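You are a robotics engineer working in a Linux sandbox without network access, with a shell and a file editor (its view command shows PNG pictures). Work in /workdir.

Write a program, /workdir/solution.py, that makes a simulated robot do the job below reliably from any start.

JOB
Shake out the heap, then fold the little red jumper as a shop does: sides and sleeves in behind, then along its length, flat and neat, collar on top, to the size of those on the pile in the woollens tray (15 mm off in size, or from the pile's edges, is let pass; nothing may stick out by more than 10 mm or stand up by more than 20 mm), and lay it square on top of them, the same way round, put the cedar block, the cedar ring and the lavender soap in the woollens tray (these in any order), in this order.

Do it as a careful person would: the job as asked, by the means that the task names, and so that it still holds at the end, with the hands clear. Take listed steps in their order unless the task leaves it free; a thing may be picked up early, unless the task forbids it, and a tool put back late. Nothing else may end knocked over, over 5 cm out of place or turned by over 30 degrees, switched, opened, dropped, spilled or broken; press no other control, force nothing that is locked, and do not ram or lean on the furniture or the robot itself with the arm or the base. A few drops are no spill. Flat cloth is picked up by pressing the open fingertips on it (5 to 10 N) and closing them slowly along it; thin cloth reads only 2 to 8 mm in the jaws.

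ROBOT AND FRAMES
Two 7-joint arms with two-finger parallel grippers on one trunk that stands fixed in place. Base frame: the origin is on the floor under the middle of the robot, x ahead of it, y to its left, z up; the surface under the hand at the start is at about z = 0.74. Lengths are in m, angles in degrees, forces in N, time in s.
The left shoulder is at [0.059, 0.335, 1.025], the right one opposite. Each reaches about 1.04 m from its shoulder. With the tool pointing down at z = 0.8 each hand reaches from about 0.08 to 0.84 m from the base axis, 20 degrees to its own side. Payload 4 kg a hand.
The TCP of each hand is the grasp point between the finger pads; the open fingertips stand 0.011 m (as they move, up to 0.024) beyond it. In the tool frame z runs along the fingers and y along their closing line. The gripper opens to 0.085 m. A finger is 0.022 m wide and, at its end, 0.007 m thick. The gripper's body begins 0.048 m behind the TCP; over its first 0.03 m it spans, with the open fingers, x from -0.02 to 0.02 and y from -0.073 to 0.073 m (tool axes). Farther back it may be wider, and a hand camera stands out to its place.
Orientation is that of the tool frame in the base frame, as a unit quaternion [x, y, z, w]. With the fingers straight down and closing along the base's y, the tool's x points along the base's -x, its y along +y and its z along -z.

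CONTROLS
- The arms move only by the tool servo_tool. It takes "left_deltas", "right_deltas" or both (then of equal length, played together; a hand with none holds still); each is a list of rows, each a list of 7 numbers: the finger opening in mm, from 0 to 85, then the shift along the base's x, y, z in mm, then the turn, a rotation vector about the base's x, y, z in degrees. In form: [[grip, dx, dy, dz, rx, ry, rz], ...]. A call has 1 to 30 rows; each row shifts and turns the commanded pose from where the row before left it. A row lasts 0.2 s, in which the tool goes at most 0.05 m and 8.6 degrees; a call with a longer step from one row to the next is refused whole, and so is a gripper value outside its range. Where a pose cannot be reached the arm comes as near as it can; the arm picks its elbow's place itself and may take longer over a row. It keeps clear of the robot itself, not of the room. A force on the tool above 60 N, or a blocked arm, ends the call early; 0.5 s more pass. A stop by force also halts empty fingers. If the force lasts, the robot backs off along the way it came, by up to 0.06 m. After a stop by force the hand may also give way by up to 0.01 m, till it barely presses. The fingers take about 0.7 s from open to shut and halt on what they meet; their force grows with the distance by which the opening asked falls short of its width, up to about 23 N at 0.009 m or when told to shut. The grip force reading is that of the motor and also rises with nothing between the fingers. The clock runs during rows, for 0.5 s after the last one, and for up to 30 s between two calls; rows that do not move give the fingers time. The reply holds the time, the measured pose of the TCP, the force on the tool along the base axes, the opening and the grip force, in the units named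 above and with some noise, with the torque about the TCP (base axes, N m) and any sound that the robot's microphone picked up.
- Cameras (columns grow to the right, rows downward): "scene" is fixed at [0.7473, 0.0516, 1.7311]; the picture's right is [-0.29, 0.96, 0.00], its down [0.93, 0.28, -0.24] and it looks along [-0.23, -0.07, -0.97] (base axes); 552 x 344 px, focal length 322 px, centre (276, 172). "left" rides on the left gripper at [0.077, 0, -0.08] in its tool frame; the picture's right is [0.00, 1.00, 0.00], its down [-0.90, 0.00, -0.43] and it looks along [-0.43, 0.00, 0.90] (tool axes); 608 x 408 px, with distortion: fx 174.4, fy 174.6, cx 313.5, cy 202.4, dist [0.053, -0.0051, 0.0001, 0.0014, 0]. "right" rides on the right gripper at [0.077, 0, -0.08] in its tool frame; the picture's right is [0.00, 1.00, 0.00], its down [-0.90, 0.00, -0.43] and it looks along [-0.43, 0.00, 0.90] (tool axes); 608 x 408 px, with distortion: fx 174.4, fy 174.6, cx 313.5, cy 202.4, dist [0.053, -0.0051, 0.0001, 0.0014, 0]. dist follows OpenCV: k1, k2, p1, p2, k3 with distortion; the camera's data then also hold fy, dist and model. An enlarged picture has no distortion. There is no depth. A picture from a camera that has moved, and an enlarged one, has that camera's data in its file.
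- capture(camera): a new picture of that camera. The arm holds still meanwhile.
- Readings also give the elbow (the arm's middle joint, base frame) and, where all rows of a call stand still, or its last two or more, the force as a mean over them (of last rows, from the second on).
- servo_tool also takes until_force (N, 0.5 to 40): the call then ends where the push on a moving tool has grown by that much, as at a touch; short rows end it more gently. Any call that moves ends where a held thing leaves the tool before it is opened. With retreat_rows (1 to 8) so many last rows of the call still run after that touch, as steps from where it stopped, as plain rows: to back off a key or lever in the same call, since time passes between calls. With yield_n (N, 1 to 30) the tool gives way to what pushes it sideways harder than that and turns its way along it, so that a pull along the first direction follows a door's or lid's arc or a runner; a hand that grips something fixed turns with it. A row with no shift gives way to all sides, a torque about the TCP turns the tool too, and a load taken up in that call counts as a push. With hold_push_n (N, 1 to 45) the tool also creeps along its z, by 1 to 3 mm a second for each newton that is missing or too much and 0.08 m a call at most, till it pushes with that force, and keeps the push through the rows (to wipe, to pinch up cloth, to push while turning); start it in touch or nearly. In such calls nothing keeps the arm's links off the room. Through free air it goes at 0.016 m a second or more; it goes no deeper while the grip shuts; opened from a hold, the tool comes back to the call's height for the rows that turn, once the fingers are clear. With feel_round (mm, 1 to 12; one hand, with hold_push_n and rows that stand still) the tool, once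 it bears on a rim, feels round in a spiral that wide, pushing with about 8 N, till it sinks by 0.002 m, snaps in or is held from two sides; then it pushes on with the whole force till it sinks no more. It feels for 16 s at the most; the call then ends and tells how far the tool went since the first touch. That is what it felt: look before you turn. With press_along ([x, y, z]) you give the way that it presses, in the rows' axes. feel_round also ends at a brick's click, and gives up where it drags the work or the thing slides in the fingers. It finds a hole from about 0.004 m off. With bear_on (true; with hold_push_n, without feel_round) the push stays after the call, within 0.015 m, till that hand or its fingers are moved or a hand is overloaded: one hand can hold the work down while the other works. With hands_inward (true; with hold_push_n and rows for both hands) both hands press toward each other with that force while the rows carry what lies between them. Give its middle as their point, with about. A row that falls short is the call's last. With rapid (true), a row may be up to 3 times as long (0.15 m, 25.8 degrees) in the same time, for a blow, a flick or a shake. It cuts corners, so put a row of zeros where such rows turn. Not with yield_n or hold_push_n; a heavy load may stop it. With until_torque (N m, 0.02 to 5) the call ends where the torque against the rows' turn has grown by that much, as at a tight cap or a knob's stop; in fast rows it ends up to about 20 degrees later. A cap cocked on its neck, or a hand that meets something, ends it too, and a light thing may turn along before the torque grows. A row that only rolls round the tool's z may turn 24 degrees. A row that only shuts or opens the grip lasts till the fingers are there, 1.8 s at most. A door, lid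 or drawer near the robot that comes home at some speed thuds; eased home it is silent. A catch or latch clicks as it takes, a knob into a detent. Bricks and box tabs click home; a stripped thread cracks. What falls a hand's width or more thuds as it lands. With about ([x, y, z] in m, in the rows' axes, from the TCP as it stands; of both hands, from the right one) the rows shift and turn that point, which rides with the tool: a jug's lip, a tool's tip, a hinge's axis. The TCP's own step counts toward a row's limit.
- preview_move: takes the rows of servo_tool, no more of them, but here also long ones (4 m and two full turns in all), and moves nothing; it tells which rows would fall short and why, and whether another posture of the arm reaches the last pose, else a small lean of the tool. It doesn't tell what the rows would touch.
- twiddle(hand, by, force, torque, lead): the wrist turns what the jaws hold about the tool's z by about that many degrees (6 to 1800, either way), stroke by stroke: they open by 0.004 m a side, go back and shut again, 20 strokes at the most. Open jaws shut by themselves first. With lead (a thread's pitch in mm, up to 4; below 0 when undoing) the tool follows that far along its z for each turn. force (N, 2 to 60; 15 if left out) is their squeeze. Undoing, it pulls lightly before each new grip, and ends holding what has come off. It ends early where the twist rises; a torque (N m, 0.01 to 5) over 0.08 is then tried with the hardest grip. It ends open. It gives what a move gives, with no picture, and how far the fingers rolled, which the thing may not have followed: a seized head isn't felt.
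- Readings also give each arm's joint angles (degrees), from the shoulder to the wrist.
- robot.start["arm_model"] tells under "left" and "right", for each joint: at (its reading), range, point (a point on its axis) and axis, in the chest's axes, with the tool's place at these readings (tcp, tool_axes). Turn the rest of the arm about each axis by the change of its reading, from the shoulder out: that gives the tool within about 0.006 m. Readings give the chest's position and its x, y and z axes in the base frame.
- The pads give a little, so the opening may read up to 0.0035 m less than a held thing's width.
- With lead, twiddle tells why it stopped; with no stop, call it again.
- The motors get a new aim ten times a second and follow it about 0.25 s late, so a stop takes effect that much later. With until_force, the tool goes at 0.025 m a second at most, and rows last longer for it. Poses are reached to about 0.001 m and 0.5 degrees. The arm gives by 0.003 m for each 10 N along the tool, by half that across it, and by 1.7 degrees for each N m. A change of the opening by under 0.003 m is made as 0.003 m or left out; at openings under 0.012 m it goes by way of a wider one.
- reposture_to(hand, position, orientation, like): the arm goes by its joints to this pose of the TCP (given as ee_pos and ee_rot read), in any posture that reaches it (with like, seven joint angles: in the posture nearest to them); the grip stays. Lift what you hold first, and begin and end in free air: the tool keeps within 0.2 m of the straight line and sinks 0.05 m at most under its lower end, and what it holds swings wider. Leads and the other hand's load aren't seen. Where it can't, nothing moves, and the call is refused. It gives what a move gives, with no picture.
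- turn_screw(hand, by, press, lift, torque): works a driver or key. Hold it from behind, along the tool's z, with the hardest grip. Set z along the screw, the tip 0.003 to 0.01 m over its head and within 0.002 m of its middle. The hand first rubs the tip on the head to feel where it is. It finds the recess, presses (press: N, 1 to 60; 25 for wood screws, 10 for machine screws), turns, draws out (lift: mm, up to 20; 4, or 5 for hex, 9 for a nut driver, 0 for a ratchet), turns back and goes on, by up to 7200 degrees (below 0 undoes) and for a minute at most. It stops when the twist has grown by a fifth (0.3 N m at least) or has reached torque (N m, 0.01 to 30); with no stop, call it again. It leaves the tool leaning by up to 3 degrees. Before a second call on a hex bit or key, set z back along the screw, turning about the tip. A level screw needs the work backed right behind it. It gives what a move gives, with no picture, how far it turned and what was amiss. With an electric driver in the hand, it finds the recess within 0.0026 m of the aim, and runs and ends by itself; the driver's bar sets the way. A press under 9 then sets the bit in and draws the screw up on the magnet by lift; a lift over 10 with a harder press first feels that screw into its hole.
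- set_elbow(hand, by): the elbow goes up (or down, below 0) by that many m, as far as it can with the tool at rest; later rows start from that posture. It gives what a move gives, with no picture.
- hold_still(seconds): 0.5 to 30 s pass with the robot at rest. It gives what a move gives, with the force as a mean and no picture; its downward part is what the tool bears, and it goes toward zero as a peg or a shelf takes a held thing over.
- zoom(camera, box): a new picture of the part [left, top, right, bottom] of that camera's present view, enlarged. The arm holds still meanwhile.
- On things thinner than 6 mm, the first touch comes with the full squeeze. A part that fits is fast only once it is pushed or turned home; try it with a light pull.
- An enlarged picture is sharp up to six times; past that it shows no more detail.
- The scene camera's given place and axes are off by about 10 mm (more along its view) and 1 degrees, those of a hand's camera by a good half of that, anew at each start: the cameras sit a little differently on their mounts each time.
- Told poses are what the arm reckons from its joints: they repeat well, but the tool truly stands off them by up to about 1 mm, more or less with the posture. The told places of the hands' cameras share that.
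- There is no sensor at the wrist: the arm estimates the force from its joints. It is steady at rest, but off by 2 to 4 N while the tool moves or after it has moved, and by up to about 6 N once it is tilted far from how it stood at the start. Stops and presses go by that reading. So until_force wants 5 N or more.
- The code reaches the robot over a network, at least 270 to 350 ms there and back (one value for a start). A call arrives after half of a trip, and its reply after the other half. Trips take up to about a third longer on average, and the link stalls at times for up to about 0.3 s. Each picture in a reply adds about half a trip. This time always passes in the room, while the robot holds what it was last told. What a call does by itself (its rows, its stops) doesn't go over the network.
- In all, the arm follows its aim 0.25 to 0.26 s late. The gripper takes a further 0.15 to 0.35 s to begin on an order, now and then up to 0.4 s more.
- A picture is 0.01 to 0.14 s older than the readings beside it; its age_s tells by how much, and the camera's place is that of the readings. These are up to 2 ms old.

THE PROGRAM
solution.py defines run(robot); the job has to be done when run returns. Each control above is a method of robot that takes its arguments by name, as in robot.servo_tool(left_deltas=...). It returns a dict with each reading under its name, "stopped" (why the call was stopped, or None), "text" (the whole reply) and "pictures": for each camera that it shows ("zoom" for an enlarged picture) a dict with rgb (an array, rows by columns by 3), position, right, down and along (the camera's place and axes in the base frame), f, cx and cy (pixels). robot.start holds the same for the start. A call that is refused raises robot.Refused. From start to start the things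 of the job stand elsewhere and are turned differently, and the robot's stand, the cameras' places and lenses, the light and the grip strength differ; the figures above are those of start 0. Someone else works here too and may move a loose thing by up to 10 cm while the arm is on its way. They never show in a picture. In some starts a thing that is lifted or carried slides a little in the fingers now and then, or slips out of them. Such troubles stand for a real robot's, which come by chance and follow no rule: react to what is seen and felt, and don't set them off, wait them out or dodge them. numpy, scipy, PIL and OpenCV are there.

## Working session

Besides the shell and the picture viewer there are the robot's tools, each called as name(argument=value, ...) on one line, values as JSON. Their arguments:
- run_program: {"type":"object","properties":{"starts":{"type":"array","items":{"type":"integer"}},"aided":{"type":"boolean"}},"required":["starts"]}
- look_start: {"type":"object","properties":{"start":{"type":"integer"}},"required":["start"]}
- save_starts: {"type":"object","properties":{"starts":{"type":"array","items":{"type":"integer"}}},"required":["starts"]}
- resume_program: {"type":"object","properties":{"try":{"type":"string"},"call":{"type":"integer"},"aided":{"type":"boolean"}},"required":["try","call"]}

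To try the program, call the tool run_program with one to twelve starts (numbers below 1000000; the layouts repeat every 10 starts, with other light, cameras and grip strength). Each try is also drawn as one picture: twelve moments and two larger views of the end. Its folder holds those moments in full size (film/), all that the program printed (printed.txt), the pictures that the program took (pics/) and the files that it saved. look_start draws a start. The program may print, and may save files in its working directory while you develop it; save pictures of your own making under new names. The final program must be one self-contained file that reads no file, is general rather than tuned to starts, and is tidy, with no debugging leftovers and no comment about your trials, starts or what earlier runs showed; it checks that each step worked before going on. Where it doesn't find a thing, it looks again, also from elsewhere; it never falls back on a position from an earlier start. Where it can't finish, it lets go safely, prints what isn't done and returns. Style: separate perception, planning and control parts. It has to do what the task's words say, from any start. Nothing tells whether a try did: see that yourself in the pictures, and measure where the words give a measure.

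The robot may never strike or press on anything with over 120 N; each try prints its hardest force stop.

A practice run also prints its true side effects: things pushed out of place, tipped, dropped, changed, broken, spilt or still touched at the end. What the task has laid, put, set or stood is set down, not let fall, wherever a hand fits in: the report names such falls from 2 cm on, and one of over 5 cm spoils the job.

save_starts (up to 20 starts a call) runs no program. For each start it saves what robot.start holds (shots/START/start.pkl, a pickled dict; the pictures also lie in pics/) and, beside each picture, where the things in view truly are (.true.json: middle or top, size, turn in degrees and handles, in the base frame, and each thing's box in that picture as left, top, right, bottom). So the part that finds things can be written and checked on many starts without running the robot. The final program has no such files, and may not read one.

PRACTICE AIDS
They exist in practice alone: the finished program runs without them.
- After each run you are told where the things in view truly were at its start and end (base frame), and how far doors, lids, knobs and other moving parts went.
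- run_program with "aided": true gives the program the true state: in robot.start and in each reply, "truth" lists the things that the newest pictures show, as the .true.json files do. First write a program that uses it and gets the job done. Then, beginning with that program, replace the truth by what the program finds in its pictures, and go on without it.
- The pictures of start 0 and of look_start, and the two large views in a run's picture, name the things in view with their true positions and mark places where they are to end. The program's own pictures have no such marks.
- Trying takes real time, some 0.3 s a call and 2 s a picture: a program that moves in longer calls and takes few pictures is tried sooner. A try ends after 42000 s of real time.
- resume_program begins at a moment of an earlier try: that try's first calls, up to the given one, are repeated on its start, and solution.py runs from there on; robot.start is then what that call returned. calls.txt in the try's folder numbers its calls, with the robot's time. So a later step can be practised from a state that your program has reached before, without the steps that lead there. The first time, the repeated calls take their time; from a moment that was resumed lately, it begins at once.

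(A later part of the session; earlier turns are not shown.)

```bash
cd /workdir/dev; cat src/60_job.py
```

```text
# --------------------------------------------------------------------- job

class Job:
    """The steps of the job, each checked by a look or by the fingers."""

    WORK = np.array([0.48, -0.40])      # the middle of the free side of the table
    ATTEMPTS = 4

    def __init__(self, robot):
        self.arms = Arms(robot)
        self.tray = self.pile = None
        self.side_fold, self.length_fold = SideFold(), LengthFold()

    # --- looking

    def calibrate_cameras(self):
        """Brings the arms into their working posture and finds how their cameras sit."""
        arms = self.arms
        views = [(hand, View(arms.reply["pictures"][hand])) for hand in HANDS]
        for hand in ("right", "left"):
            arms.reposture(hand, Aim(np.array([0.44, 0.33 * SIDE[hand], 1.08]), tool(0)))
        for hand, side in SIDE.items():
            for pos, rot in (([0.58, 0.08 * side, 1.12], tool(0, 10)), ([0.62, 0.10 * side, 1.0], tool(-90 * side, 15)),
                             ([0.62, 0.05 * side, 0.93], tool(0, 15)), ([0.60, 0.0, 0.98], tool(90 * side, 15, 0))):
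                arms.move(Step({hand: Aim(np.array(pos), rot)}, BRISK))
                views.append((hand, arms.look(hand)))
            arms.travel(hand, Aim(np.array([0.42, 0.38 * side, 1.1]), tool(0)))
        arms.mount.update(calibrate([(hand, thing) for hand, view in views for thing in find_things(view)]))

    def clear(self, hand):
        """Takes a hand out of the other one's way."""
        if hand == "left" and norm(self.arms.aim[hand].pos - REST.pos) > 0.01:
            self.arms.move(Step({hand: REST}, FAST))
        self.arms.reposture(hand, REST if hand == "left" else lookout(self.WORK))

    def tray_views(self):
        """Views of the tray from one place after another, for each that shows it."""
        self.clear("right")
        middle = self.tray.frame.origin if self.tray else np.array([0.43, 0.04])
        for shift in ((-0.06, -0.02), (-0.06, -0.07), (-0.03, 0.03), (-0.1, -0.04)):
            self.arms.travel("left", Aim(above(middle + shift, 0.38), tool(0), 85))
            view = self.arms.look("left")
            tray = find_tray(view)
            if tray:
                yield view, tray

    def see_pile(self):
        for view, tray in self.tray_views():
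            pile = find_pile(view, tray)
            if pile:
                self.tray, self.pile = tray, pile
                return
        raise Setback("the pile in the tray isn't to be seen")

    def see_tray(self):
        """Finds the tray anew, and with it the pile, which may be covered."""
        for _, tray in self.tray_views():
            self.tray, self.pile = tray, self.pile.carried(self.tray.frame, tray.frame)
            return
        raise Setback("the tray isn't to be seen")

    def see_cloth(self, around=WORK, height=0.004, closer=True):
        """The jumper from above."""
        arms = self.arms
        self.clear("left")
        for xy in (around, self.WORK - [0, 0.3], self.WORK + [0, 0.3]):
            arms.reposture("right", lookout(xy))
            cloth = Cloth(arms.look("right"), height)
            if cloth.area > 0.008:
                margin = [above(xy + shift, 0) for xy in cloth.outline()[::5] for shift in (-0.025, 0.025)]
                return Cloth(arms.look_closer("right", cloth.view, margin), height) if closer else cloth
        raise Setback("the jumper isn't to be seen")

    def see_strand(self):
        return Strand(self.see_cloth([LANE, -0.5]))

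    def see_hem(self, laid):
        """The hem of the jumper, which was laid in that frame."""
        hem = find_hem(self.see_cloth(laid.world([0, 0.2])), laid.angle)
        if not hem:
            raise Setback("the hem doesn't show")
        return hem

    def see_body(self, laid):
        return Body(self.see_hem(laid))

    def see_strip(self, laid):
        return Strip(self.see_cloth(laid.world([0, 0.18]), 0.01), laid.angle)

    def see_packet(self):
        arms, views = self.arms, []
        self.see_tray()
        for u in (0.0, 0.09):
            arms.travel("left", Aim(above(self.pile.frame.world([u, -0.07]), 0.34), tool(self.pile.frame.angle), 85))
            corners = [above(xy, Packet.HEIGHT) for xy in self.pile.corners(0.045)]
            views.append(arms.look_closer("left", arms.look("left"), corners))
        packet = Cloth(views[0], Packet.HEIGHT)
        if packet.area < 0.01 or not packet.covers(self.pile.frame.origin[None])[0]:
            raise Setback("the jumper isn't on the pile")
        return Packet(views, self.pile)

    def see_things(self, hand, around, height=0.34):
        self.clear(OTHER[hand])
        out = outward(hand, around)
        self.arms.travel(hand, single(hand, around - 0.04 * heading(out), height, tool(out, 15), 85)[hand])
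        return [thing for thing in find_things(self.arms.look(hand)) if not self.tray.contains(thing.xy)]

    def see_stowed(self):
        """The small things that lie in the tray."""
        self.see_tray()
        frame = self.tray.frame
        self.arms.travel("left", Aim(above(frame.world([0.11, -0.07]), 0.25), tool(frame.angle), 85))
        return things_in_tray(self.arms.look("left"), self.tray)

    # --- taking hold of cloth and letting go

    def take(self, look, plan):
        """Looks at the jumper and pinches it as planned from that look, which it returns.
        It looks again if the jumper lies otherwise by the time the hands are over it."""
        arms = self.arms
        for _ in range(3):
            seen = look()
            pinches = plan(seen)
            if any(self.tray.contains(pinch.xy, 0.015) for pinch in pinches.values()):
                raise Setback("the jumper lies on the tray")
            arms.go(pinch_steps(pinches)[0])
            if not any(seen.cloth.differs(Cloth(arms.look(hand), seen.cloth.plan.height), pinch.xy)
                       for hand, pinch in pinches.items()):
                break
        for _ in range(3):
            empty = arms.pinch(pinches)
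            if not empty:
                return seen
            pinches = {hand: pinches[hand].bolder() for hand in empty}
            arms.go(*let_go({hand: arms.aim[hand] for hand in empty}, 40), pinch_steps(pinches)[0])
        raise Setback("the fingers don't get hold of the cloth")

    def release(self):
        """Lays down whatever cloth the hands still hold, opens them and lifts them off."""
        arms = self.arms
        busy = [hand for hand in HANDS if arms.aim[hand].grip < 85 or arms.tips(hand)[2] < TABLE + 0.12]
        holding = [hand for hand in busy if arms.holds(hand)]
        if holding:
            arms.move(*retreat_path({hand: arms.aim[hand] for hand in busy}, holding))
        if busy:
            arms.move(*let_go({hand: arms.aim[hand] for hand in busy}, 65))

    # --- shaking out

    def grab_heap(self):
        """The right hand takes a handful of the jumper, however it lies."""
        arms = self.arms
        for height in (0.022, 0.008, -0.002):
            xy, floor = self.see_cloth(closer=False).thickest(), 0.0
            if self.tray.contains(xy, 0.03):
                floor = PILE_TOP
                height = max(height, 0.006)
                xy = self.see_cloth(xy, Packet.HEIGHT, closer=False).thickest()
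            rot = pinch_tool("right", xy, -60)
            arms.go(Step(single("right", xy, floor + 0.16, rot, 85), FAST), Step(single("right", xy, floor + 0.085, rot)))
            arms.move(Step(single("right", xy, floor + height, rot), 0.03))
            arms.move(pause(["right"], 1, 0))
            if arms.holds("right"):
                if floor:
                    arms.go(Step(single("right", xy, 0.45, rot), 0.05))
                return
            arms.go(*let_go({"right": arms.aim["right"]}, 85))
        raise Setback("the fingers don't get hold of the heap")

    def take_right_end(self):
        self.take(self.see_strand, lambda strand: {"right": end_pinch("right", strand.right, -90)})

    def draw_out(self, height, shakes):
        """Hangs the jumper from where it is held, and then from its far end, till it lies from cuff to cuff."""
        for _ in range(5):
            if self.arms.move(*draw_path(self.arms.aim["right"], height, shakes), longest=9):
                self.release()
            if self.see_strand().cuff_to_cuff:
                return
            self.take_right_end()
            height, shakes = 0.76, 1
        raise Setback("the cuffs weren't found")

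    def shake_out(self):
        """Shakes the jumper out and spreads it by its cuffs till its hem shows; returns the hem's frame."""
        arms = self.arms
        self.grab_heap()
        height = 0.55
        for _ in range(3):
            self.draw_out(height, 2)
            self.take(self.see_strand, cuff_pinches)
            arms.go(*cuff_path(arms.hold(), dict(arms.aim)), longest=11)
            hem = find_hem(self.see_strand().cloth, 0)
            if hem:
                return hem.frame
            self.take_right_end()
            height = 0.76
        raise Setback("the hem doesn't show")

    def lay_face_up(self, laid):
        """Lays the jumper flat on its back by its hem; returns its frame. Drawing it out the other way turns it over."""
        goal, other = HEM_NEAR, HEM_FAR
        for _ in range(4):
            hem = self.take(partial(self.see_hem, laid), hem_pinches)
            self.arms.go(*hem_path(self.arms.hold(), hem.frame, goal))
            body, laid = self.see_body(goal), goal
            if body.front_up and body.lies_flat():
                return laid
            if not body.front_up:
                goal, other = other, goal
        raise Setback("the jumper doesn't come to lie flat")

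    def bare_shoulder(self, laid):
        """Slides the left sleeve away from where the shoulder is to be pinched."""
        for _ in range(3):
            if self.see_body(laid).shoulder_bare():
                return
            body = self.take(partial(self.see_body, laid), sleeve_pinch)
            self.arms.go(*sleeve_path(body, self.tray))
        raise Setback("a sleeve stays on the shoulder")

    # --- folding

    def fold_sides(self, laid):
        """Folds the sides and sleeves in behind; returns the strip's frame."""
        body = self.take(partial(self.see_body, laid), self.side_fold.pinches)
        steps, goal = self.side_fold.path(self.arms.hold(), body)
        self.arms.go(*steps)
        return goal

    def fold_onto_pile(self, laid):
        self.see_pile()
        strip = self.take(partial(self.see_strip, laid), self.length_fold.pinches)
        self.arms.go(*self.length_fold.path(self.arms.hold(), strip, self.pile.frame))

    def pat(self, places):
        self.clear("right")
        for xy in places:
            self.arms.move(*pat_path(xy, self.pile.frame))
        self.arms.move(Step(raised({"left": self.arms.aim["left"]}, 0.1, 85), BRISK))

    def flatten(self):
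        """Pats the packet flat, along its fold and wherever else it stands up; returns its faults."""
        self.pat(self.pile.frame.world(PAT_PLACES))
        packet = self.see_packet()
        for _ in range(3):
            if packet.bulge() is None:
                break
            self.pat([packet.bulge()])
            packet = self.see_packet()
        return packet.faults()

    def fold_once(self, fussy):
        """From the shaking to the packet on the pile; returns the faults of the result."""
        laid = self.lay_face_up(self.shake_out())
        self.bare_shoulder(laid)
        laid = self.fold_sides(laid)
        faults = self.see_strip(laid).faults(self.pile.size[0])
        if faults and fussy:
            return faults
        self.fold_onto_pile(laid)
        return self.flatten()

    def fold_jumper(self):
        """Folds the jumper onto the pile, all over again if that comes out badly."""
        for attempt in range(1, self.ATTEMPTS + 1):
            try:
                faults = self.fold_once(attempt < self.ATTEMPTS)
            except Setback as setback:
                faults = [str(setback)]
                self.release()
            if not faults:
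                return
            print(f"Fold {attempt} of {self.ATTEMPTS}: {'; '.join(faults)}.")

    # --- the small things

    def pick(self, hand, thing):
        """Picks a small thing up after a close look; returns the grasp, or None if that didn't work."""
        arms = self.arms
        for _ in range(3):
            things = self.see_things(hand, thing.xy, 0.19)
            found = [t for t in things if t.name == thing.name]
            if not found:
                return None
            near, thing = norm(found[0].xy - thing.xy) < 0.04, found[0]
            if near:
                break
        grasp = plan_grasp(hand, thing, [t for t in things if t.name != thing.name])
        if not grasp:
            return None
        arms.go(Step(grasp.at(0.08, grasp.width + 20), BRISK), Step(grasp.at(0.03)))
        if not arms.move(Step(grasp.at(0), 0.01), until_force=9):
            arms.move(pause([hand], 1, grasp.width - 12))
            if self.grips(grasp) and not arms.move(Step(grasp.at(CARRY_HEIGHT), 0.015)) and self.grips(grasp):
                return grasp
        self.set_down(grasp, 0.0)
        return None

    def grips(self, grasp):
        return self.arms.width(grasp.hand) > self.arms.aim[grasp.hand].grip + 3

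    def set_down(self, place, floor):
        """Lowers the hand till what it holds stands on the floor, opens it and lifts it off."""
        arms = self.arms
        if self.grips(place):
            arms.move(Step(place.at(floor - 0.001), 0.006), until_force=6)
        back = replace(place, xy=place.xy - 0.015 * heading(place.camera))
        arms.move(pause([place.hand], 1, place.width + 14), Step(place.at(0.03), SLOW), Step(back.at(0.06), 0.03))
        arms.move(Step(raised({place.hand: arms.aim[place.hand]}, 0.1)))

    def bring(self, place, floor, *by_way_of):
        """Carries the held thing low to its place and sets it down there, or where the move ends."""
        arms = self.arms
        way = [replace(place, xy=xy) for xy in (*by_way_of, place.xy - 0.015 * heading(place.camera))]
        if arms.move(*[Step(p.at(CARRY_HEIGHT), 0.04) for p in way], Step(place.at(0.028), SLOW)):
            here = arms.aim[place.hand]
            place = replace(place, xy=arms.tips(place.hand)[:2], camera=camera_side(here.rot))
            floor = TRAY_FLOOR if self.tray.contains(place.xy) else 0.0
        self.set_down(place, floor)

    def park(self, thing, things):
        """The right hand moves a thing to where it is out of the way and the left one can reach it."""
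        grasp = self.pick("right", thing)
        if grasp:
            self.bring(plan_parking(grasp, thing, [t for t in things if t is not thing], self.tray), 0.0)

    def make_room(self):
        """Moves the small things out of the jumper's way."""
        for _ in range(5):
            things = self.see_things("right", np.array([0.66, -0.08]))
            in_the_way = [thing for thing in things if thing.xy[1] < -0.11]
            if not in_the_way:
                return
            self.park(in_the_way[0], things)

    def stow(self, thing, things, taken):
        """Takes a thing to the tray, or within the left hand's reach; `taken` holds the places in use by name."""
        taken.pop(thing.name, None)
        if not plan_grasp("left", thing, []):
            return self.park(thing, things)
        grasp = self.pick("left", thing)
        if grasp:
            berth, entry = plan_berth(grasp, self.tray, self.pile, taken.values())
            self.bring(berth, TRAY_FLOOR, entry)
            taken[thing.name] = berth.xy

    def stow_things(self):
        """Puts the small things in the tray; returns what is still wrong."""
        places, taken = np.array([[0.66, 0.0], [0.6, -0.15], [0.68, 0.15]]), {}
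        for attempt in range(13):
            stowed = {thing.name: thing.xy for thing in self.see_stowed()}
            taken.update(stowed)
            missing = set(THING_SIZE) - set(stowed)
            if not missing or attempt == 12:
                return [f"the {name} isn't seen in the tray" for name in sorted(missing)]
            try:
                things = self.see_things("left", places[attempt % len(places)])
                if things:
                    self.stow(things[attempt % len(things)], things, taken)
            except Setback:
                self.release()

    # --- all of it

    def do(self):
        """The whole job; returns what isn't done."""
        jumper, things = ["the jumper isn't folded onto the pile"], ["the small things aren't in the tray"]
        try:
            self.calibrate_cameras()
            self.see_pile()
            self.make_room()
            self.fold_jumper()
            packet = self.see_packet()
            jumper = packet.faults()
            things = self.stow_things()
            if np.abs(self.see_packet().edges - packet.edges).max() > 0.008:
                jumper.append("the packet has been moved")
        except Setback as setback:
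            print(f"Stopped: {setback}.")
            self.release()
        for hand in HANDS:
            self.clear(hand)
        return jumper + things


def run(robot):
    undone = Job(robot).do()
    print(f"Not done: {'; '.join(undone)}." if undone else "The job is done.")
```

```bash
cd /workdir/dev; cat src/20_cloth.py src/50_control.py
```

```text
# The jumper lying flat, in a frame at the middle of its hem with v toward the collar.
HEM_WIDTH = 0.257
HALF_BODY = np.array([[0.1285, 0], [0.131, 0.035], [0.149, 0.12], [0.152, 0.206], [0.128, 0.316],
                      [0.061, 0.352], [0.047, 0.369], [0, 0.356]])
NECK_BASE, COLLAR_TOP = HALF_BODY[5], HALF_BODY[7]
STRIP_SPREAD = 0.006     # how much wider the chest comes to lie when it is folded over the rest


class Cloth:
    """The jumper's outline as seen from above."""

    def __init__(self, view, height, step=0.0015):
        self.view = view
        self.plan = Plan(view, BASE, (-1.15, 0.3), (0.15, 0.95), height, step)
        red, _ = tints(self.plan)
        self.mask = largest(opened(closed(self.plan.seen & (red > 0.42) & (self.plan.rgb[..., 0] > 16), 2), 1))
        self.points = self.plan.points(self.mask)
        self.area = len(self.points) * step ** 2

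    def covers(self, xy):
        return self.plan.sample(self.mask, xy) > 0.5

    def outline(self):
        lines = cv2.findContours(self.mask.astype(np.uint8), cv2.RETR_EXTERNAL, cv2.CHAIN_APPROX_NONE)[0]
        return self.plan.world(max(lines, key=len)[:, 0])

    def edge(self, start, direction, reach):
        """How far from `start` the cloth ends toward an azimuth (`reach` if it doesn't)."""
        steps = np.arange(0, reach, 0.001)
        bare = ~self.covers(start + steps[:, None] * heading(direction))
        return steps[np.argmax(bare)] if bare.any() else reach

    def side(self, frame, side, places):
        """How far from the frame's v axis the cloth ends on one side, at each of these places along it."""
        return np.array([self.edge(frame.world([0, v]), frame.angle + 90 * side, 0.3) for v in places])

    def ends(self, frame, start, places):
        """Where along v the cloth ends behind and ahead of `start`, at each of these places across."""
        return np.array([[start + way * self.edge(frame.world([u, start]), frame.angle + 90 - 90 * way, 0.35)
                          for u in places] for way in (-1, 1)])

    def thickest(self):
        depth = cv2.distanceTransform(self.mask.astype(np.uint8), cv2.DIST_L2, 3)
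        return self.plan.points(depth > 0.8 * depth.max()).mean(0)

    def lengthwise(self, near):
        """The azimuth of the cloth's long axis, pointing the way nearest to `near`."""
        axis = np.linalg.eigh(np.cov(self.points.T))[1][:, 1]
        return near + wrap(azimuth(axis) - near, 180)

    def extent(self, frame):
        """The least and the greatest u and v that the cloth takes up in a frame."""
        return np.percentile(frame.local(self.outline()), [0.3, 99.7], axis=0)

    def differs(self, other, xy):
        """Whether another look shows the cloth lying otherwise near a place."""
        near = np.linalg.norm(self.plan.uv - BASE.local(xy), axis=-1) < 0.045
        return opened(near & other.plan.seen & (self.mask != other.mask), 4).any()

    def corners(self, leg=0.022):
        """The outline's outward corners, each with the direction in which it points."""
        line = self.outline()
        count = int(leg / self.plan.step)
        a, b = np.roll(line, count, 0) - line, np.roll(line, -count, 0) - line
        a, b = (side / (np.linalg.norm(side, axis=1, keepdims=True) + 1e-9) for side in (a, b))
        sharpness = np.sum(a * b, axis=1)
        peaks = (sharpness > -0.62) & (sharpness == ndimage.maximum_filter1d(sharpness, count, mode="wrap"))
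        found = [(line[i], -unit(a[i] + b[i])) for i in np.flatnonzero(peaks)]
        return [(xy, out) for xy, out in found if not self.covers((xy + 0.008 * out)[None])[0]]


@dataclass
class End:
    """The end of a strand of cloth: where to pinch it and the azimuth that it points to."""
    xy: np.ndarray
    angle: float


def strand_end(points, direction):
    """The end that lies farthest in a direction."""
    tip = points[np.argmax(points @ direction)]
    points = points[np.linalg.norm(points - tip, axis=1) < 0.11]
    close = np.linalg.norm(points - tip, axis=1) < 0.065
    for _ in range(3):
        behind = (points[close] @ direction).max() - points @ direction
        end, stem = points[close & (behind < 0.035)], points[(behind > 0.04) & (behind < 0.075)]
        if len(stem):
            direction = unit(direction + unit(end.mean(0) - stem.mean(0)))
    frame = Frame(end.mean(0), azimuth(direction))
    return End(frame.world([0, np.percentile(frame.local(end)[:, 1], 95) - 0.018]), frame.angle)


class Strand:
    """The jumper drawn out across the table, with its end on the left and that on the right."""

    def __init__(self, cloth):
        self.cloth = cloth
        self.left, self.right = (strand_end(cloth.points, heading(90 * side)) for side in (1, -1))
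        self.cuff_to_cuff = norm(self.left.xy - self.right.xy) > 0.61


@dataclass
class Hem:
    """The jumper's frame as its hem gives it, and the hem's width."""
    cloth: Cloth
    frame: Frame
    width: float


def find_hem(cloth, collarward):
    """The hem, with the body lying about that azimuth from it; None if no hem shows."""
    best, hem, corners = 1.25, None, cloth.corners()
    for a, a_out in corners:
        for b, b_out in corners:
            width, frame = norm(a - b), Frame((a + b) / 2, azimuth(a - b) - 90)
            if not 0.2 < width < 0.285 or abs(wrap(frame.angle - collarward)) > 45:
                continue
            across = np.linspace(-0.42, 0.42, 25) * width
            inside = np.mean([cloth.covers(frame.world(np.c_[across, 0 * across + v])) for v in (0.02, 0.04, 0.08)])
            outside = np.mean(cloth.covers(frame.world(np.c_[across, 0 * across - 0.015])))
            square = (a_out @ heading(frame.angle + 135) + b_out @ heading(frame.angle - 135)) / 2
            score = inside - outside + square - 8 * abs(width - HEM_WIDTH)
            if score > best:
                best, hem = score, Hem(cloth, frame, width)
    return hem


def centred(cloth, frame, places):
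    """The frame set true by the cloth's two sides at these places along it, and moved to its hem."""
    for _ in range(2):
        left, right = (cloth.side(frame, side, places) for side in (1, -1))
        shift, slope = least_squares(lambda x: x[0] + x[1] * places - (left - right) / 2, [0, 0],
                                     loss="soft_l1", f_scale=0.002).x
        frame = Frame(frame.world([shift, 0]), frame.angle + np.degrees(np.arctan(slope)))
    return Frame(frame.world([0, np.median(cloth.ends(frame, 0.1, np.linspace(-0.05, 0.05, 7))[0])]), frame.angle)


def fit_collar(cloth, frame):
    """The jumper's frame as its collar and shoulders give it, and how badly their outline fits."""
    mask = cloth.mask.astype(np.uint8)
    depth = cv2.distanceTransform(mask, cv2.DIST_L2, 3) - cv2.distanceTransform(1 - mask, cv2.DIST_L2, 3)
    depth = cv2.GaussianBlur(depth, (0, 0), 1) * cloth.plan.step
    half = HALF_BODY[4:] - COLLAR_TOP
    along = np.r_[0, np.cumsum(np.linalg.norm(np.diff(half, axis=0), axis=1))]
    half = np.transpose([np.interp(np.linspace(0.05, along[-1], 16), along, column) for column in half.T])
    outline = np.vstack([half, half * [-1, 1]])
    top = np.median(cloth.ends(frame, 0.2, [-0.02, 0, 0.02])[1])

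    def placed(x):
        return Frame(frame.world([0.01 * x[0], top + 0.01 * x[1]]), frame.angle + 5 * x[2])

    best = min((least_squares(lambda x: cloth.plan.sample(depth, placed(x).world(outline)) / 0.002, [u, 0, 0],
                              loss="soft_l1", bounds=(-7, 7)) for u in np.linspace(-5, 5, 5)), key=lambda fit: fit.cost)
    collar = placed(best.x)
    return Frame(collar.world(-COLLAR_TOP), collar.angle), best.cost / len(outline)


def front_seam(view, frame, height):
    """How clearly the deep curve shows that the collar's seam has on the front alone."""
    plan = Plan(view, frame, (-0.09, 0.09), (0.24, 0.39), height)
    light = np.log(plan.rgb[..., 0] + 4)
    lines = np.clip(cv2.GaussianBlur(light, (0, 0), 4) - cv2.GaussianBlur(light, (0, 0), 1.3), -0.1, 0.1)
    turns = np.radians(np.linspace(-42, 42, 31))
    shift, dip, radius = (values.reshape(-1, 1) for values in np.meshgrid(
        np.arange(-0.016, 0.017, 0.002), np.arange(0.028, 0.066, 0.001), [0.04, 0.05, 0.06, 0.07]))
    seams = np.stack([shift + 0.058 * np.sin(turns), NECK_BASE[1] - dip + radius * (1 - np.cos(turns))], -1)
    return float(np.percentile(plan.sample(lines, frame.world(seams)), 25, axis=1).max())


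class Spread:
    """The jumper with its collar showing, near a frame that has v toward the collar."""

    def __init__(self, cloth, frame):
        self.cloth = cloth
        self.collar, misfit = fit_collar(cloth, frame)
        self.shows_collar = misfit < 1.7
        self.front_up = front_seam(cloth.view, self.collar, cloth.plan.height) > 0.012

    def creased(self, frame, u_range, v_range):
        """Whether the dark line of a pleat runs over that part of the cloth, the collar left out."""
        plan = Plan(self.cloth.view, frame, u_range, v_range, self.cloth.plan.height)
        light = cv2.GaussianBlur(np.log(plan.rgb[..., 0] + 4), (0, 0), 1.0)
        lines = cv2.GaussianBlur(cv2.morphologyEx(light, cv2.MORPH_BLACKHAT, disc(5)), (0, 0), 0.7)
        xy = frame.world(plan.uv)
        plain = ~grown(~self.cloth.covers(xy), 4) & (np.linalg.norm(self.collar.local(xy) - COLLAR_TOP, axis=-1) > 0.07)
        return largest(plain & (lines > 0.15)).sum() > 70


class FullLength(Spread):
    """The jumper lying at full length; its sides, at these places along it, give the frame of its hem."""

    def __init__(self, cloth, frame, places):
        self.hem = centred(cloth, frame, places)
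        super().__init__(cloth, self.hem)
        self.neck = self.hem.local(self.collar.world(COLLAR_TOP))

    def sides(self, places):
        """How far the cloth reaches to the left and to the right at these places along it."""
        return np.array([self.cloth.side(self.hem, side, places) for side in (1, -1)])


class Body(FullLength):
    """The jumper spread out, before any fold."""

    def __init__(self, hem):
        super().__init__(hem.cloth, hem.frame, np.linspace(0.02, 0.13, 12))

    def lies_flat(self):
        places = np.linspace(0.03, 0.13, 6)
        narrow = (2 * np.interp(places, *HALF_BODY[:4, ::-1].T) - self.sides(places).sum(0)).max()
        return (self.shows_collar and narrow < 0.04 and abs(self.neck[0]) < 0.025 and self.neck[1] > 0.335
                and abs(self.collar.angle - self.hem.angle) < 12)

    @property
    def left(self):
        """Which side of the jumper, +1 or -1, is the one on the robot's left."""
        return 1 if abs(wrap(self.hem.angle)) < 90 else -1

    def shoulder_bare(self):
        """Whether no sleeve lies on or under the left shoulder."""
        us = np.linspace(0.075, 0.118, 12)
        beyond = np.c_[self.left * us, np.interp(us, *HALF_BODY[5:3:-1].T) + 0.016]
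        return not self.cloth.covers(self.collar.world(beyond)).any()

    def trailing_sleeve(self):
        """A place on the left sleeve where it trails past the shoulder, or None."""
        us = np.arange(0.055, 0.3, 0.001)
        for v in (0.395, 0.38, 0.365, 0.35):
            places = self.collar.world(np.c_[self.left * us, 0 * us + v])
            run = largest(self.cloth.covers(places)[None])[0]
            if run.sum() > 20:
                return places[run].mean(0)
        return None


def failed(checks):
    return [fault for fault, passed in checks.items() if not passed]


class Strip(FullLength):
    """The jumper with its sides folded in."""

    def __init__(self, cloth, collarward):
        angle = cloth.lengthwise(collarward)
        frame = Frame(cloth.points.mean(0) - 0.18 * heading(angle), angle)
        super().__init__(cloth, frame, np.linspace(0.03, 0.31, 29))
        self.chest = np.median(self.sides(np.linspace(0.2, 0.31, 12)), axis=1)

    def faults(self, width):
        """What would keep it from making a neat packet of that width."""
        low, high = self.cloth.extent(self.hem)
        return failed({
            "the collar isn't on top": self.shows_collar and self.front_up,
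            "the collar is off the middle": abs(self.neck[0]) < 0.014,
            "the strip is rucked up": self.neck[1] > 0.337 and not self.creased(self.hem, (-0.08, 0.08), (0.012, 0.34)),
            "the strip's width is off": abs(self.chest.sum() + STRIP_SPREAD - width) < 0.012,
            "something sticks out of the strip": max(np.array([high[0], -low[0]]) - self.chest) < 0.012
            and high[1] < self.neck[1] + 0.022})


def relief(plan, other):
    """The height of each cell of a plan, from how the knit matches in a second view, and how well it does."""
    def knit(view, height):
        light = np.log(plan.redrawn(view, height)[0][..., 0] + 4)
        return cv2.GaussianBlur(light, (0, 0), 0.7) - cv2.GaussianBlur(light, (0, 0), 3)

    def mean(layer):
        return cv2.GaussianBlur(layer, (0, 0), 4)

    heights = PILE_TOP + np.arange(0, 0.075, 0.001)
    pairs = ((knit(plan.view, height), knit(other, height)) for height in heights)
    match = np.array([mean(a * b) / np.sqrt(mean(a * a) * mean(b * b) + 1e-12) for a, b in pairs])
    return heights[match.argmax(0)], match.max(0)


class Packet(Spread):
    """The folded jumper on the pile, from two views; its measures are in the pile's frame."""

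    HEIGHT = PILE_TOP + 0.019       # of its outline

    def __init__(self, views, pile):
        cloth, frame = Cloth(views[0], self.HEIGHT), pile.frame
        super().__init__(cloth, Frame(frame.world([0, -0.27]), frame.angle))
        self.pile, self.extent = pile, cloth.extent(frame)
        left, right = (np.median(cloth.side(frame, side, np.linspace(-0.06, 0.05, 12))) for side in (1, -1))
        fold = np.median(cloth.ends(frame, 0, np.linspace(-0.06, 0.06, 13))[0])
        self.edges = np.array([[-right, fold], [left, frame.local(self.collar.world(COLLAR_TOP))[1] + 0.01]])
        plan = Plan(views[0], frame, (-0.1, 0.1), (-0.1, 0.1), self.HEIGHT)
        heights, match = relief(plan, views[1])
        sure = opened(cloth.covers(frame.world(plan.uv)) & (match > 0.55), 4)
        self.heights, self.places = heights[sure], plan.points(sure)

    def bulge(self):
        """The place that stands up too far, or None."""
        if not len(self.heights):
            return None
        top = np.percentile(self.heights, 99)
        if top < min(np.median(self.heights) + 0.017, PILE_TOP + 0.043):
            return None
        return self.places[np.argsort(self.heights)[int(0.995 * len(self.heights))]]

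    def faults(self):
        size = self.pile.size
        return failed({
            "the collar isn't on top": self.shows_collar and self.front_up,
            "the packet is rucked up": not self.creased(self.pile.frame, (-0.08, 0.08), (-0.075, 0.06)),
            "the packet's size is off": np.abs(np.ptp(self.edges, axis=0) - size).max() < 0.01,
            "the packet isn't square on the pile": np.abs(np.abs(self.edges) - size / 2).max() < 0.011
            and abs(self.collar.angle - self.pile.frame.angle) < 8,
            "something sticks out of the packet": np.abs(self.extent - self.edges).max() < 0.009,
            "something stands up from the packet": self.bulge() is None})


# ----------------------------------------------------------------- control

class Arms:
    """Plays steps as servo rows, keeps the commanded poses and takes pictures."""

    POSTURE = {"left": [-5, 35, -50, 88, 15, 65, 10], "right": [-95, 25, -115, 100, 28, 72, -20]}

    def __init__(self, robot):
        self.robot = robot
        self.reply = robot.start
        self.settled = set()
        self.mount = {hand: np.zeros(6) for hand in HANDS}
        self.aim = {hand: Aim(*self.measured(hand), min(85.0, round(self.width(hand)))) for hand in HANDS}

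    def measured(self, hand):
        return np.array(self.reply[hand + "_ee_pos"]), Rotation.from_quat(self.reply[hand + "_ee_rot"])

    def width(self, hand):
        return 1000 * self.reply[hand + "_width"]

    def holds(self, hand):
        return self.aim[hand].grip == 0 and self.width(hand) > 0.7

    def tips(self, hand):
        aim = self.aim[hand]
        return aim.pos + tip_reach(aim.grip) * aim.rot.apply(UP)

    def look(self, camera):
        return View(self.robot.capture(camera=camera)["pictures"][camera], self.mount[camera])

    def look_closer(self, camera, view, points):
        """An enlarged picture of the points; `view` is that camera's present view."""
        reply = self.robot.zoom(camera=camera, box=view.box(points))
        return View(reply["pictures"]["zoom"], self.mount[camera])

    def reposture(self, hand, aim):
        """Takes a free hand to a pose in its working posture, from which servo moves let it drift."""
        pos, rot = self.measured(hand)
        if hand in self.settled and norm(pos - aim.pos) < 0.005 and (rot * aim.rot.inv()).magnitude() < 0.02:
            return
        try:
            self.reply = self.robot.reposture_to(hand=hand, position=aim.pos.tolist(),
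                                                 orientation=aim.rot.as_quat().tolist(), like=self.POSTURE[hand])
            self.aim[hand] = Aim(*self.measured(hand), self.aim[hand].grip)
        except self.robot.Refused:
            self.go(Step({hand: aim}, BRISK))
        self.settled.add(hand)

    def move(self, *steps, touching=False, longest=13, **options):
        """Plays the steps in calls of `longest` rows at most. Returns None if all went through, else why they ended."""
        hands = [hand for hand in HANDS if any(hand in step.aims for step in steps)]
        track = [{hand: self.aim[hand] for hand in hands}]
        for step in steps:
            track += self._divide(track[-1], step)
        calls = np.array_split(np.arange(1, len(track)), -(-(len(track) - 1) // longest))
        for rows in calls:
            ended = self._play([track[row] for row in rows], touching or rows is not calls[-1], options)
            if ended:
                return ended
        return None

    def go(self, *steps, **options):
        """Plays steps that have to go through."""
        ended = self.move(*steps, **options)
        if ended:
            raise Setback(f"a move ended early: {ended}")

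    def travel(self, hand, aim, speed=BRISK):
        """Takes a free hand to a pose in free air, by way of its working posture if it falls short."""
        if self.move(Step({hand: aim}, speed)):
            self.reposture(hand, aim)

    def pinch(self, pinches):
        """Pinches cloth with one hand or both from above it; returns the hands that came up empty."""
        if self.move(*pinch_steps(pinches)[1], touching=True):
            self.move(pause(pinches, 1, 0), pause(pinches, 1), touching=True)
        return [hand for hand in pinches if not self.holds(hand)]

    def hold(self):
        """How both hands hold the cloth."""
        left, right = (self.tips(hand)[:2] for hand in HANDS)
        line = azimuth(left - right) % 360
        return Hold((left + right) / 2, line, norm(left - right),
                    {hand: camera_side(self.aim[hand].rot) - line for hand in HANDS})

    @staticmethod
    def _stride(a, b):
        return b.pos - a.pos, (b.rot * a.rot.inv()).as_rotvec(degrees=True)

    def _divide(self, start, step):
        """The poses of a step, row by row."""
        turn_limit = 8.4 if step.speed <= EASY else 22.0
        count = step.rows
        while True:
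            poses = [{} for _ in range(count)]
            worst = 0.0
            for hand, first in start.items():
                given = {k: v for k, v in vars(step.aims.get(hand, Aim())).items() if v is not None}
                goal = replace(first, **given)
                goal.rot = within_reach(hand, goal.pos, goal.rot)
                shift, turn = self._stride(first, goal)
                if abs(yaw(hand, goal) - yaw(hand, first)) > 180 and norm(turn) > 90:
                    turn *= 1 - 360 / norm(turn)
                last = first
                for row, pose in enumerate(poses, 1):
                    part = row / count
                    pos = first.pos + part * shift
                    rot = within_reach(hand, pos, Rotation.from_rotvec(part * turn, degrees=True) * first.rot)
                    pose[hand] = Aim(pos, rot, first.grip + part * (goal.grip - first.grip))
                    moved, turned = self._stride(last, pose[hand])
                    worst = max(worst, norm(moved) / step.speed, norm(turned) / turn_limit)
                    last = pose[hand]
            if worst <= 1 or count >= 120:
                return poses
            count = min(120, max(count + 1, int(np.ceil(count * worst))))

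    def _play(self, poses, touching, options):
        rows = {}
        for hand in poses[0]:
            aims = [self.aim[hand]] + [pose[hand] for pose in poses]
            strides = [self._stride(a, b) for a, b in zip(aims, aims[1:])]
            rows[hand + "_deltas"] = [[float(np.clip(aim.grip, 0, 85)), *(1000 * shift).tolist(), *turn.tolist()]
                                      for aim, (shift, turn) in zip(aims[1:], strides)]
            if any(norm(shift) > 0.0499 or norm(turn) > 8.55 for shift, turn in strides):
                options = dict(options, rapid=True)
        try:
            self.reply = self.robot.servo_tool(**rows, **options)
            ended = self.reply["stopped"]
        except self.robot.Refused as refusal:
            self.reply, ended = self.robot.hold_still(seconds=0.5), str(refusal)
        self.settled -= set(poses[0])
        for hand, aim in poses[-1].items():
            miss, twist = map(norm, self._stride(aim, Aim(*self.measured(hand))))
            if miss > 0.014 or twist > 5:
                ended = ended or "fell short"
        for hand, aim in poses[-1].items():
            pos, rot = self.measured(hand)
            if ended:
                still_shut = self.aim[hand].grip == 0 and self.width(hand) < 14
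                self.aim[hand] = Aim(pos, rot, 0 if still_shut else aim.grip)
            else:
                self.aim[hand] = aim if touching or norm(aim.pos - pos) < 0.0025 else replace(aim, pos=pos)
        return ended
```

```bash
cd /workdir/dev; cat src/10_camera.py src/15_things.py src/17_tray.py src/40_grasp.py
```

```text
# -------------------------------------------------------------- perception

class View:
    """A picture with its camera; `mount` (turn, shift) corrects the camera's told place."""

    def __init__(self, picture, mount=np.zeros(6)):
        self.picture = picture
        self.rgb = picture["rgb"]
        told = np.array([picture["right"], picture["down"], picture["along"]]).T
        self.axes = told @ Rotation.from_rotvec(mount[:3]).as_matrix()
        self.position = picture["position"] + told @ mount[3:]
        self.focal = np.array([picture["f"], picture.get("fy", picture["f"])])
        self.centre = np.array([picture["cx"], picture["cy"]]) - 0.5
        self.dist = np.array(picture.get("dist", np.zeros(5)), float)

    def project(self, points):
        p = (np.atleast_2d(points) - self.position) @ self.axes
        x, y = (p[:, :2] / np.maximum(p[:, 2:], 1e-3)).T
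        k1, k2, p1, p2, k3 = self.dist
        r2 = np.minimum(x * x + y * y, 6.0)
        gain = 1 + r2 * (k1 + r2 * (k2 + r2 * k3))
        bent = np.c_[x * gain + 2 * p1 * x * y + p2 * (r2 + 2 * x * x),
                     y * gain + 2 * p2 * x * y + p1 * (r2 + 2 * y * y)]
        return bent * self.focal + self.centre

    def rays(self, pixels):
        flat = ((np.asarray(pixels, float) - self.centre) / self.focal).reshape(-1, 1, 2)
        xy = cv2.undistortPoints(flat, np.eye(3), self.dist).reshape(-1, 2)
        return np.c_[xy, np.ones(len(xy))] @ self.axes.T

    def on_plane(self, pixels, height):
        rays = self.rays(pixels)
        along = (TABLE + height - self.position[2]) / np.minimum(rays[:, 2:], -1e-3)
        return (self.position + rays * along)[:, :2]

    def box(self, points):
        """The part of the picture that holds these points."""
        pixels = self.project(points)
        size = np.array(self.rgb.shape[1::-1])
        low = np.clip(pixels.min(0), 0, size - 20)
        high = np.clip(pixels.max(0), low + 20, size)
        return [int(v) for v in (*low, *high)]


class Plan:
    """A view redrawn as seen from straight above: rows run along v, columns along u."""

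    def __init__(self, view, frame, u_range, v_range, height, step=0.001):
        self.view, self.frame, self.step, self.height = view, frame, step, height
        self.corner = np.array([u_range[0], v_range[0]])
        self.uv = np.stack(np.meshgrid(np.arange(*u_range, step), np.arange(*v_range, step)), -1)
        self.rgb, self.seen = self.redrawn(view, height)

    def redrawn(self, view, height):
        """The colours that a view gives the cells if they lie at that height, and which of them it sees."""
        xy = self.frame.world(self.uv.reshape(-1, 2))
        pixels = view.project(np.c_[xy, np.full(len(xy), TABLE + height)]).reshape(self.uv.shape).astype(np.float32)
        seen = np.all((pixels >= 0) & (pixels <= np.array(view.rgb.shape[1::-1]) - 1), axis=-1)
        return cv2.remap(view.rgb.astype(np.float32), pixels, None, cv2.INTER_LINEAR), seen

    def world(self, cells):
        """Table points of cells given as (column, row)."""
        return self.frame.world(self.corner + np.asarray(cells, float) * self.step)

    def points(self, mask):
        return self.frame.world(self.uv[mask])

    def sample(self, layer, xy):
        cells = (self.frame.local(xy) - self.corner) / self.step
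        return ndimage.map_coordinates(layer.astype(np.float32), [cells[..., 1], cells[..., 0]], order=1)


BASE = Frame(np.zeros(2), 0.0)


def disc(radius):
    return cv2.getStructuringElement(cv2.MORPH_ELLIPSE, (2 * int(radius) + 1,) * 2)


def opened(mask, radius):
    return cv2.morphologyEx(mask.astype(np.uint8), cv2.MORPH_OPEN, disc(radius)) > 0


def closed(mask, radius):
    return cv2.morphologyEx(mask.astype(np.uint8), cv2.MORPH_CLOSE, disc(radius)) > 0


def grown(mask, radius):
    return cv2.dilate(mask.astype(np.uint8), disc(radius)) > 0


def largest(mask):
    count, labels, stats, _ = cv2.connectedComponentsWithStats(mask.astype(np.uint8))
    return labels == 1 + np.argmax(stats[1:, cv2.CC_STAT_AREA]) if count > 1 else mask


def tints(plan):
    """How much redder and how much bluer than the table each cell is."""
    logs = np.log(cv2.GaussianBlur(plan.rgb, (0, 0), 1.0) + 4)
    red, blue = logs[..., 0] - logs[..., 1], logs[..., 2] - logs[..., 1]
    pale = plan.seen & (np.abs(red) < 0.17) & (logs[..., 1] > np.log(45))
    if not pale.any():
        return red, blue
    return red - np.median(red[pale]), blue - np.median(blue[pale])


@dataclass
class Thing:
    """A small thing: its middle on the table and the azimuth of its long side."""
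    name: str
    xy: np.ndarray
    angle: float
    pixel: np.ndarray
    view: View


THING_SIZE = {"cedar block": (0.045, 0.028, 0.020), "cedar ring": (0.037, 0.037, 0.017),
              "lavender soap": (0.050, 0.032, 0.020)}
THING_MIDDLE = 0.0095
ROUNDING = 0.003     # what the rounded edges take off the outline


def silhouette(plan, name, xy, angle, floor):
    """The cells that a small thing would cover if it lay there."""
    length, width, height = np.array(THING_SIZE[name]) - ROUNDING
    if name == "cedar ring":
        outline = length / 2 * heading(np.arange(0, 360, 15)).T
    else:
        outline = np.array([[1, 1], [1, -1], [-1, -1], [-1, 1]]) * [width / 2, length / 2]
    eye, level = plan.view.position[:2], plan.view.position[2] - TABLE
    points = np.vstack([eye + (Frame(xy, angle).world(outline) - eye) * (level - plan.height) / (level - z)
                        for z in (floor + ROUNDING / 2, floor + ROUNDING / 2 + height)])
    cells = np.round(16 * (plan.frame.local(points) - plan.corner) / plan.step).astype(np.int32)
    return cv2.fillConvexPoly(np.zeros(plan.seen.shape, np.uint8), cv2.convexHull(cells), 1, shift=4) > 0


def things_in(plan, lavender, cedar, least_fit=0.78):
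    """The small things that these two masks of a plan show whole."""
    floor, lit = plan.height - THING_MIDDLE, plan.seen & (plan.rgb.max(-1) > 26)
    things = []
    for names, mask in ((["lavender soap"], lavender), (["cedar block", "cedar ring"], cedar)):
        count, labels, stats, _ = cv2.connectedComponentsWithStats(opened(lit & mask, 2).astype(np.uint8))
        for label in range(1, count):
            left, top, columns, rows, area = stats[label]
            if not 500 < area < 3800:
                continue
            u, v = plan.corner + np.array([left + columns / 2, top + rows / 2]) * plan.step
            patch = Plan(plan.view, plan.frame, (u - 0.05, u + 0.05), (v - 0.05, v + 0.05), plan.height)
            solid = ndimage.binary_fill_holes(plan.sample(labels == label, plan.frame.world(patch.uv)) > 0.5)
            if not patch.seen[grown(solid, 3)].all():
                continue
            xy = patch.points(solid).mean(0)
            fits = []
            for name in names:
                for angle in [0] if name == "cedar ring" else range(0, 180, 3):
                    shape = silhouette(patch, name, xy, angle, floor)
                    fits.append(((shape & solid).sum() / (shape | solid).sum(), name, angle))
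            fit, name, angle = max(fits)
            if fit > least_fit:
                things.append(Thing(name, xy, angle, plan.view.project(above(xy, plan.height))[0], plan.view))
    return things


def find_things(view):
    """The small things on the table."""
    plan = Plan(view, BASE, (-0.45, 0.35), (0.5, 0.92), THING_MIDDLE)
    red, blue = tints(plan)
    return things_in(plan, blue > 0.2, red > 0.33)


def calibrate(sightings):
    """How each hand camera sits on its mount, from (hand, thing) sightings out of several poses."""
    places, groups = [], []
    for _, thing in sightings:
        near = [i for i, place in enumerate(places) if norm(place - thing.xy) < 0.033]
        groups.append(near[0] if near else len(places))
        if not near:
            places.append(thing.xy)
    spread = np.tile([0.009] * 3 + [0.004] * 3, 2)

    def misfit(x):
        mounts = dict(zip(HANDS, x[:12].reshape(2, 6)))
        misses = [View(thing.view.picture, mounts[hand]).on_plane([thing.pixel], THING_MIDDLE)[0]
                  - x[12:].reshape(-1, 2)[group] for (hand, thing), group in zip(sightings, groups)]
        return np.r_[np.ravel(misses) / 0.0007, 0.5 * x[:12] / spread]

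    fit = least_squares(misfit, np.r_[np.zeros(12), np.ravel(places)], loss="soft_l1", x_scale=0.005)
    fit = least_squares(misfit, fit.x, loss="cauchy", f_scale=1.5, x_scale=0.005)
    return dict(zip(HANDS, fit.x[:12].reshape(2, 6)))


@dataclass
class Box:
    """A rectangle on the table; its size is given along u and along v of its frame."""
    frame: Frame
    size: np.ndarray

    def corners(self, margin=0.0):
        return self.frame.world(np.array([[1, 1], [1, -1], [-1, -1], [-1, 1]]) * (self.size / 2 + margin))

    def contains(self, xy, margin=0.0):
        return bool(np.all(np.abs(self.frame.local(xy)) < self.size / 2 + margin))

    def right_of(self, xy, margin):
        """The point, moved out to the rectangle's right if it is nearer than the margin."""
        return self.frame.world([-self.size[0] / 2 - margin, self.frame.local(xy)[1]]) if self.contains(xy, margin) else xy

    def carried(self, before, after):
        """The rectangle after a frame that bears it has gone from `before` to `after`."""
        angle = self.frame.angle + after.angle - before.angle
        return Box(Frame(after.world(before.local(self.frame.origin)), angle), self.size)


def fit_box(plan, mask, near=0.0):
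    """The rectangle that the mask's sides follow, its v axis within 45 degrees of `near`."""
    outline = max(cv2.findContours(mask.astype(np.uint8), cv2.RETR_EXTERNAL, cv2.CHAIN_APPROX_NONE)[0], key=len)
    points = plan.world(outline[:, 0])
    angle = near + wrap(-cv2.minAreaRect(outline)[2] - near + plan.frame.angle, 90)
    uv = Frame(np.zeros(2), angle).local(points)

    def gaps(x):
        return (np.abs(Frame(x[:2], x[2]).local(points)) - x[3:] / 2).max(1) / 0.001

    fit = least_squares(gaps, [*plan.points(mask).mean(0), angle, *np.ptp(uv, axis=0)],
                        loss="soft_l1", x_scale=[0.01, 0.01, 5, 0.01, 0.01]).x
    return Box(Frame(fit[:2], fit[2]), fit[3:] + plan.step)


TRAY_RIM, TRAY_FLOOR, TRAY_WALL = 0.022, 0.005, 0.006
PILE_TOP, PILE_EDGE = 0.056, 0.04
PILE_ROUNDING = 0.006       # what the shaded, rounded edges take off the pile's outline


def wood_mask(plan):
    red, blue = tints(plan)
    return plan.seen & (red > 0.1) & (red < 0.5) & (blue < -0.25)


def find_tray(view):
    """The tray's rim, or None."""
    plan = Plan(view, BASE, (-0.2, 0.245), (0.245, 0.66), TRAY_RIM)
    wood = largest(opened(closed(wood_mask(plan), 3), 1))
    if wood.sum() * plan.step ** 2 < 0.012:
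        return None
    hull = cv2.convexHull(np.argwhere(wood)[:, ::-1].astype(np.int32))
    tray = fit_box(plan, cv2.fillConvexPoly(np.zeros(wood.shape, np.uint8), hull, 1) > 0)
    return tray if np.all((tray.size > 0.24) & (tray.size < 0.32)) else None


def find_pile(view, tray):
    """The top jumper of the pile, or None."""
    plan = Plan(view, tray.frame, (-0.2, 0.2), (-0.2, 0.2), PILE_EDGE)
    rim = view.on_plane(view.project([above(xy, TRAY_RIM) for xy in tray.corners(-0.003)]), PILE_EDGE)
    cells = np.round((plan.frame.local(rim) - plan.corner) / plan.step).astype(np.int32)
    inside = cv2.fillConvexPoly(np.zeros(plan.seen.shape, np.uint8), cells, 1) > 0
    red, _ = tints(plan)
    green = plan.rgb[..., 1]
    middle = np.linalg.norm(plan.uv, axis=-1) < 0.04
    knit = inside & (red < 0.6 * np.median(red[middle]) + 0.4 * np.percentile(red[inside], 75))
    knit &= green > 0.45 * np.median(green[middle])
    knit = largest(opened(ndimage.binary_fill_holes(closed(opened(knit, 2), 4)), 8))
    if not knit.any():
        return None
    pile = fit_box(plan, knit)
    return Box(pile.frame, pile.size + PILE_ROUNDING) if np.all((pile.size > 0.15) & (pile.size < 0.22)) else None


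def things_in_tray(view, tray):
    """The small things in the tray's free strip, told from its floor by their colours."""
    half = tray.size / 2 - TRAY_WALL / 2
    plan = Plan(view, tray.frame, (half[0] - 0.086, half[0]), (-half[1], half[1]), TRAY_FLOOR + THING_MIDDLE)
    red, blue = (tint - np.median(tint) for tint in tints(plan))
    cedar = ndimage.binary_fill_holes((red > 0.16) & (plan.rgb[..., 0] > 0.38 * np.median(plan.rgb[..., 0])))
    return things_in(plan, blue > 0.45, opened(cedar, 5), 0.66)


GRASP_LEAN = 30
CARRY_HEIGHT = 0.04


@dataclass
class Grasp:
    """A grasp of a small thing: the camera's side, which the fingers lean to, and the width between them."""
    hand: str
    xy: np.ndarray
    camera: float
    width: float

    def at(self, height, grip=None):
        """The hand with the thing's foot at that height."""
        rot = tool(self.camera, GRASP_LEAN)
        tips = self.xy + 0.004 * heading(self.camera)
        return {self.hand: Aim(tips_at(tips, height + 0.0025, rot, self.width), rot, grip)}

    def possible(self):
        return reaches(self.hand, self.xy, tool(self.camera, GRASP_LEAN))


def plan_grasp(hand, thing, others):
    """The grasp with most room for the fingers, by the thing's ends if it can; None if it is out of reach."""
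    length, width, _ = 1000 * np.array(THING_SIZE[thing.name])
    out = outward(hand, thing.xy)
    sides = [(thing.angle + 90, length), (thing.angle, width)] if length > width else \
        [(out + turn, width) for turn in (0, 30, -30, 60, -60)]
    grasps = [Grasp(hand, thing.xy, out + wrap(camera - out, 180), across) for camera, across in sides]

    def room(grasp):
        fingers = Frame(grasp.xy, grasp.camera).world(np.outer([1, -1], [grasp.width / 2000 + 0.012, 0]))
        return min([0.045] + [norm(finger - other.xy) for finger in fingers for other in others])

    return max(filter(Grasp.possible, grasps), key=room, default=None)


def plan_parking(grasp, thing, others, tray):
    """A free place beyond the tray for a thing in the right hand, turned so that the left one can take it."""
    camera = -25 if grasp.width > 33 or thing.name == "cedar ring" else 65
    spots = [np.array([tray.corners()[:, 0].max() + ahead, y]) for ahead in (0.06, 0.09, 0.12)
             for y in np.arange(-0.06, 0.17, 0.02)]
    places = [replace(grasp, xy=xy, camera=camera) for xy in spots]
    return max(filter(Grasp.possible, places), key=lambda p: min([0.09] + [norm(p.xy - o.xy) for o in others]))


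def plan_berth(grasp, tray, pile, taken):
    """A place for a thing in the left hand in the tray's strip left of the pile, off those taken, and the way in."""
    beside = tray.frame.local(pile.corners())[:, 0].max() + 0.003
    middle = (beside + tray.size[0] / 2 - TRAY_WALL) / 2
    berths = [tray.frame.world([middle, v]) for v in np.arange(-0.06, 0.09, 0.012)]
    berth = max(berths, key=lambda xy: min([0.066] + [norm(xy - other) for other in taken]))
    entry = tray.frame.world([middle + 0.015, tray.size[1] / 2 + 0.05])
    return replace(grasp, xy=berth, camera=tray.frame.angle - 90), entry
```

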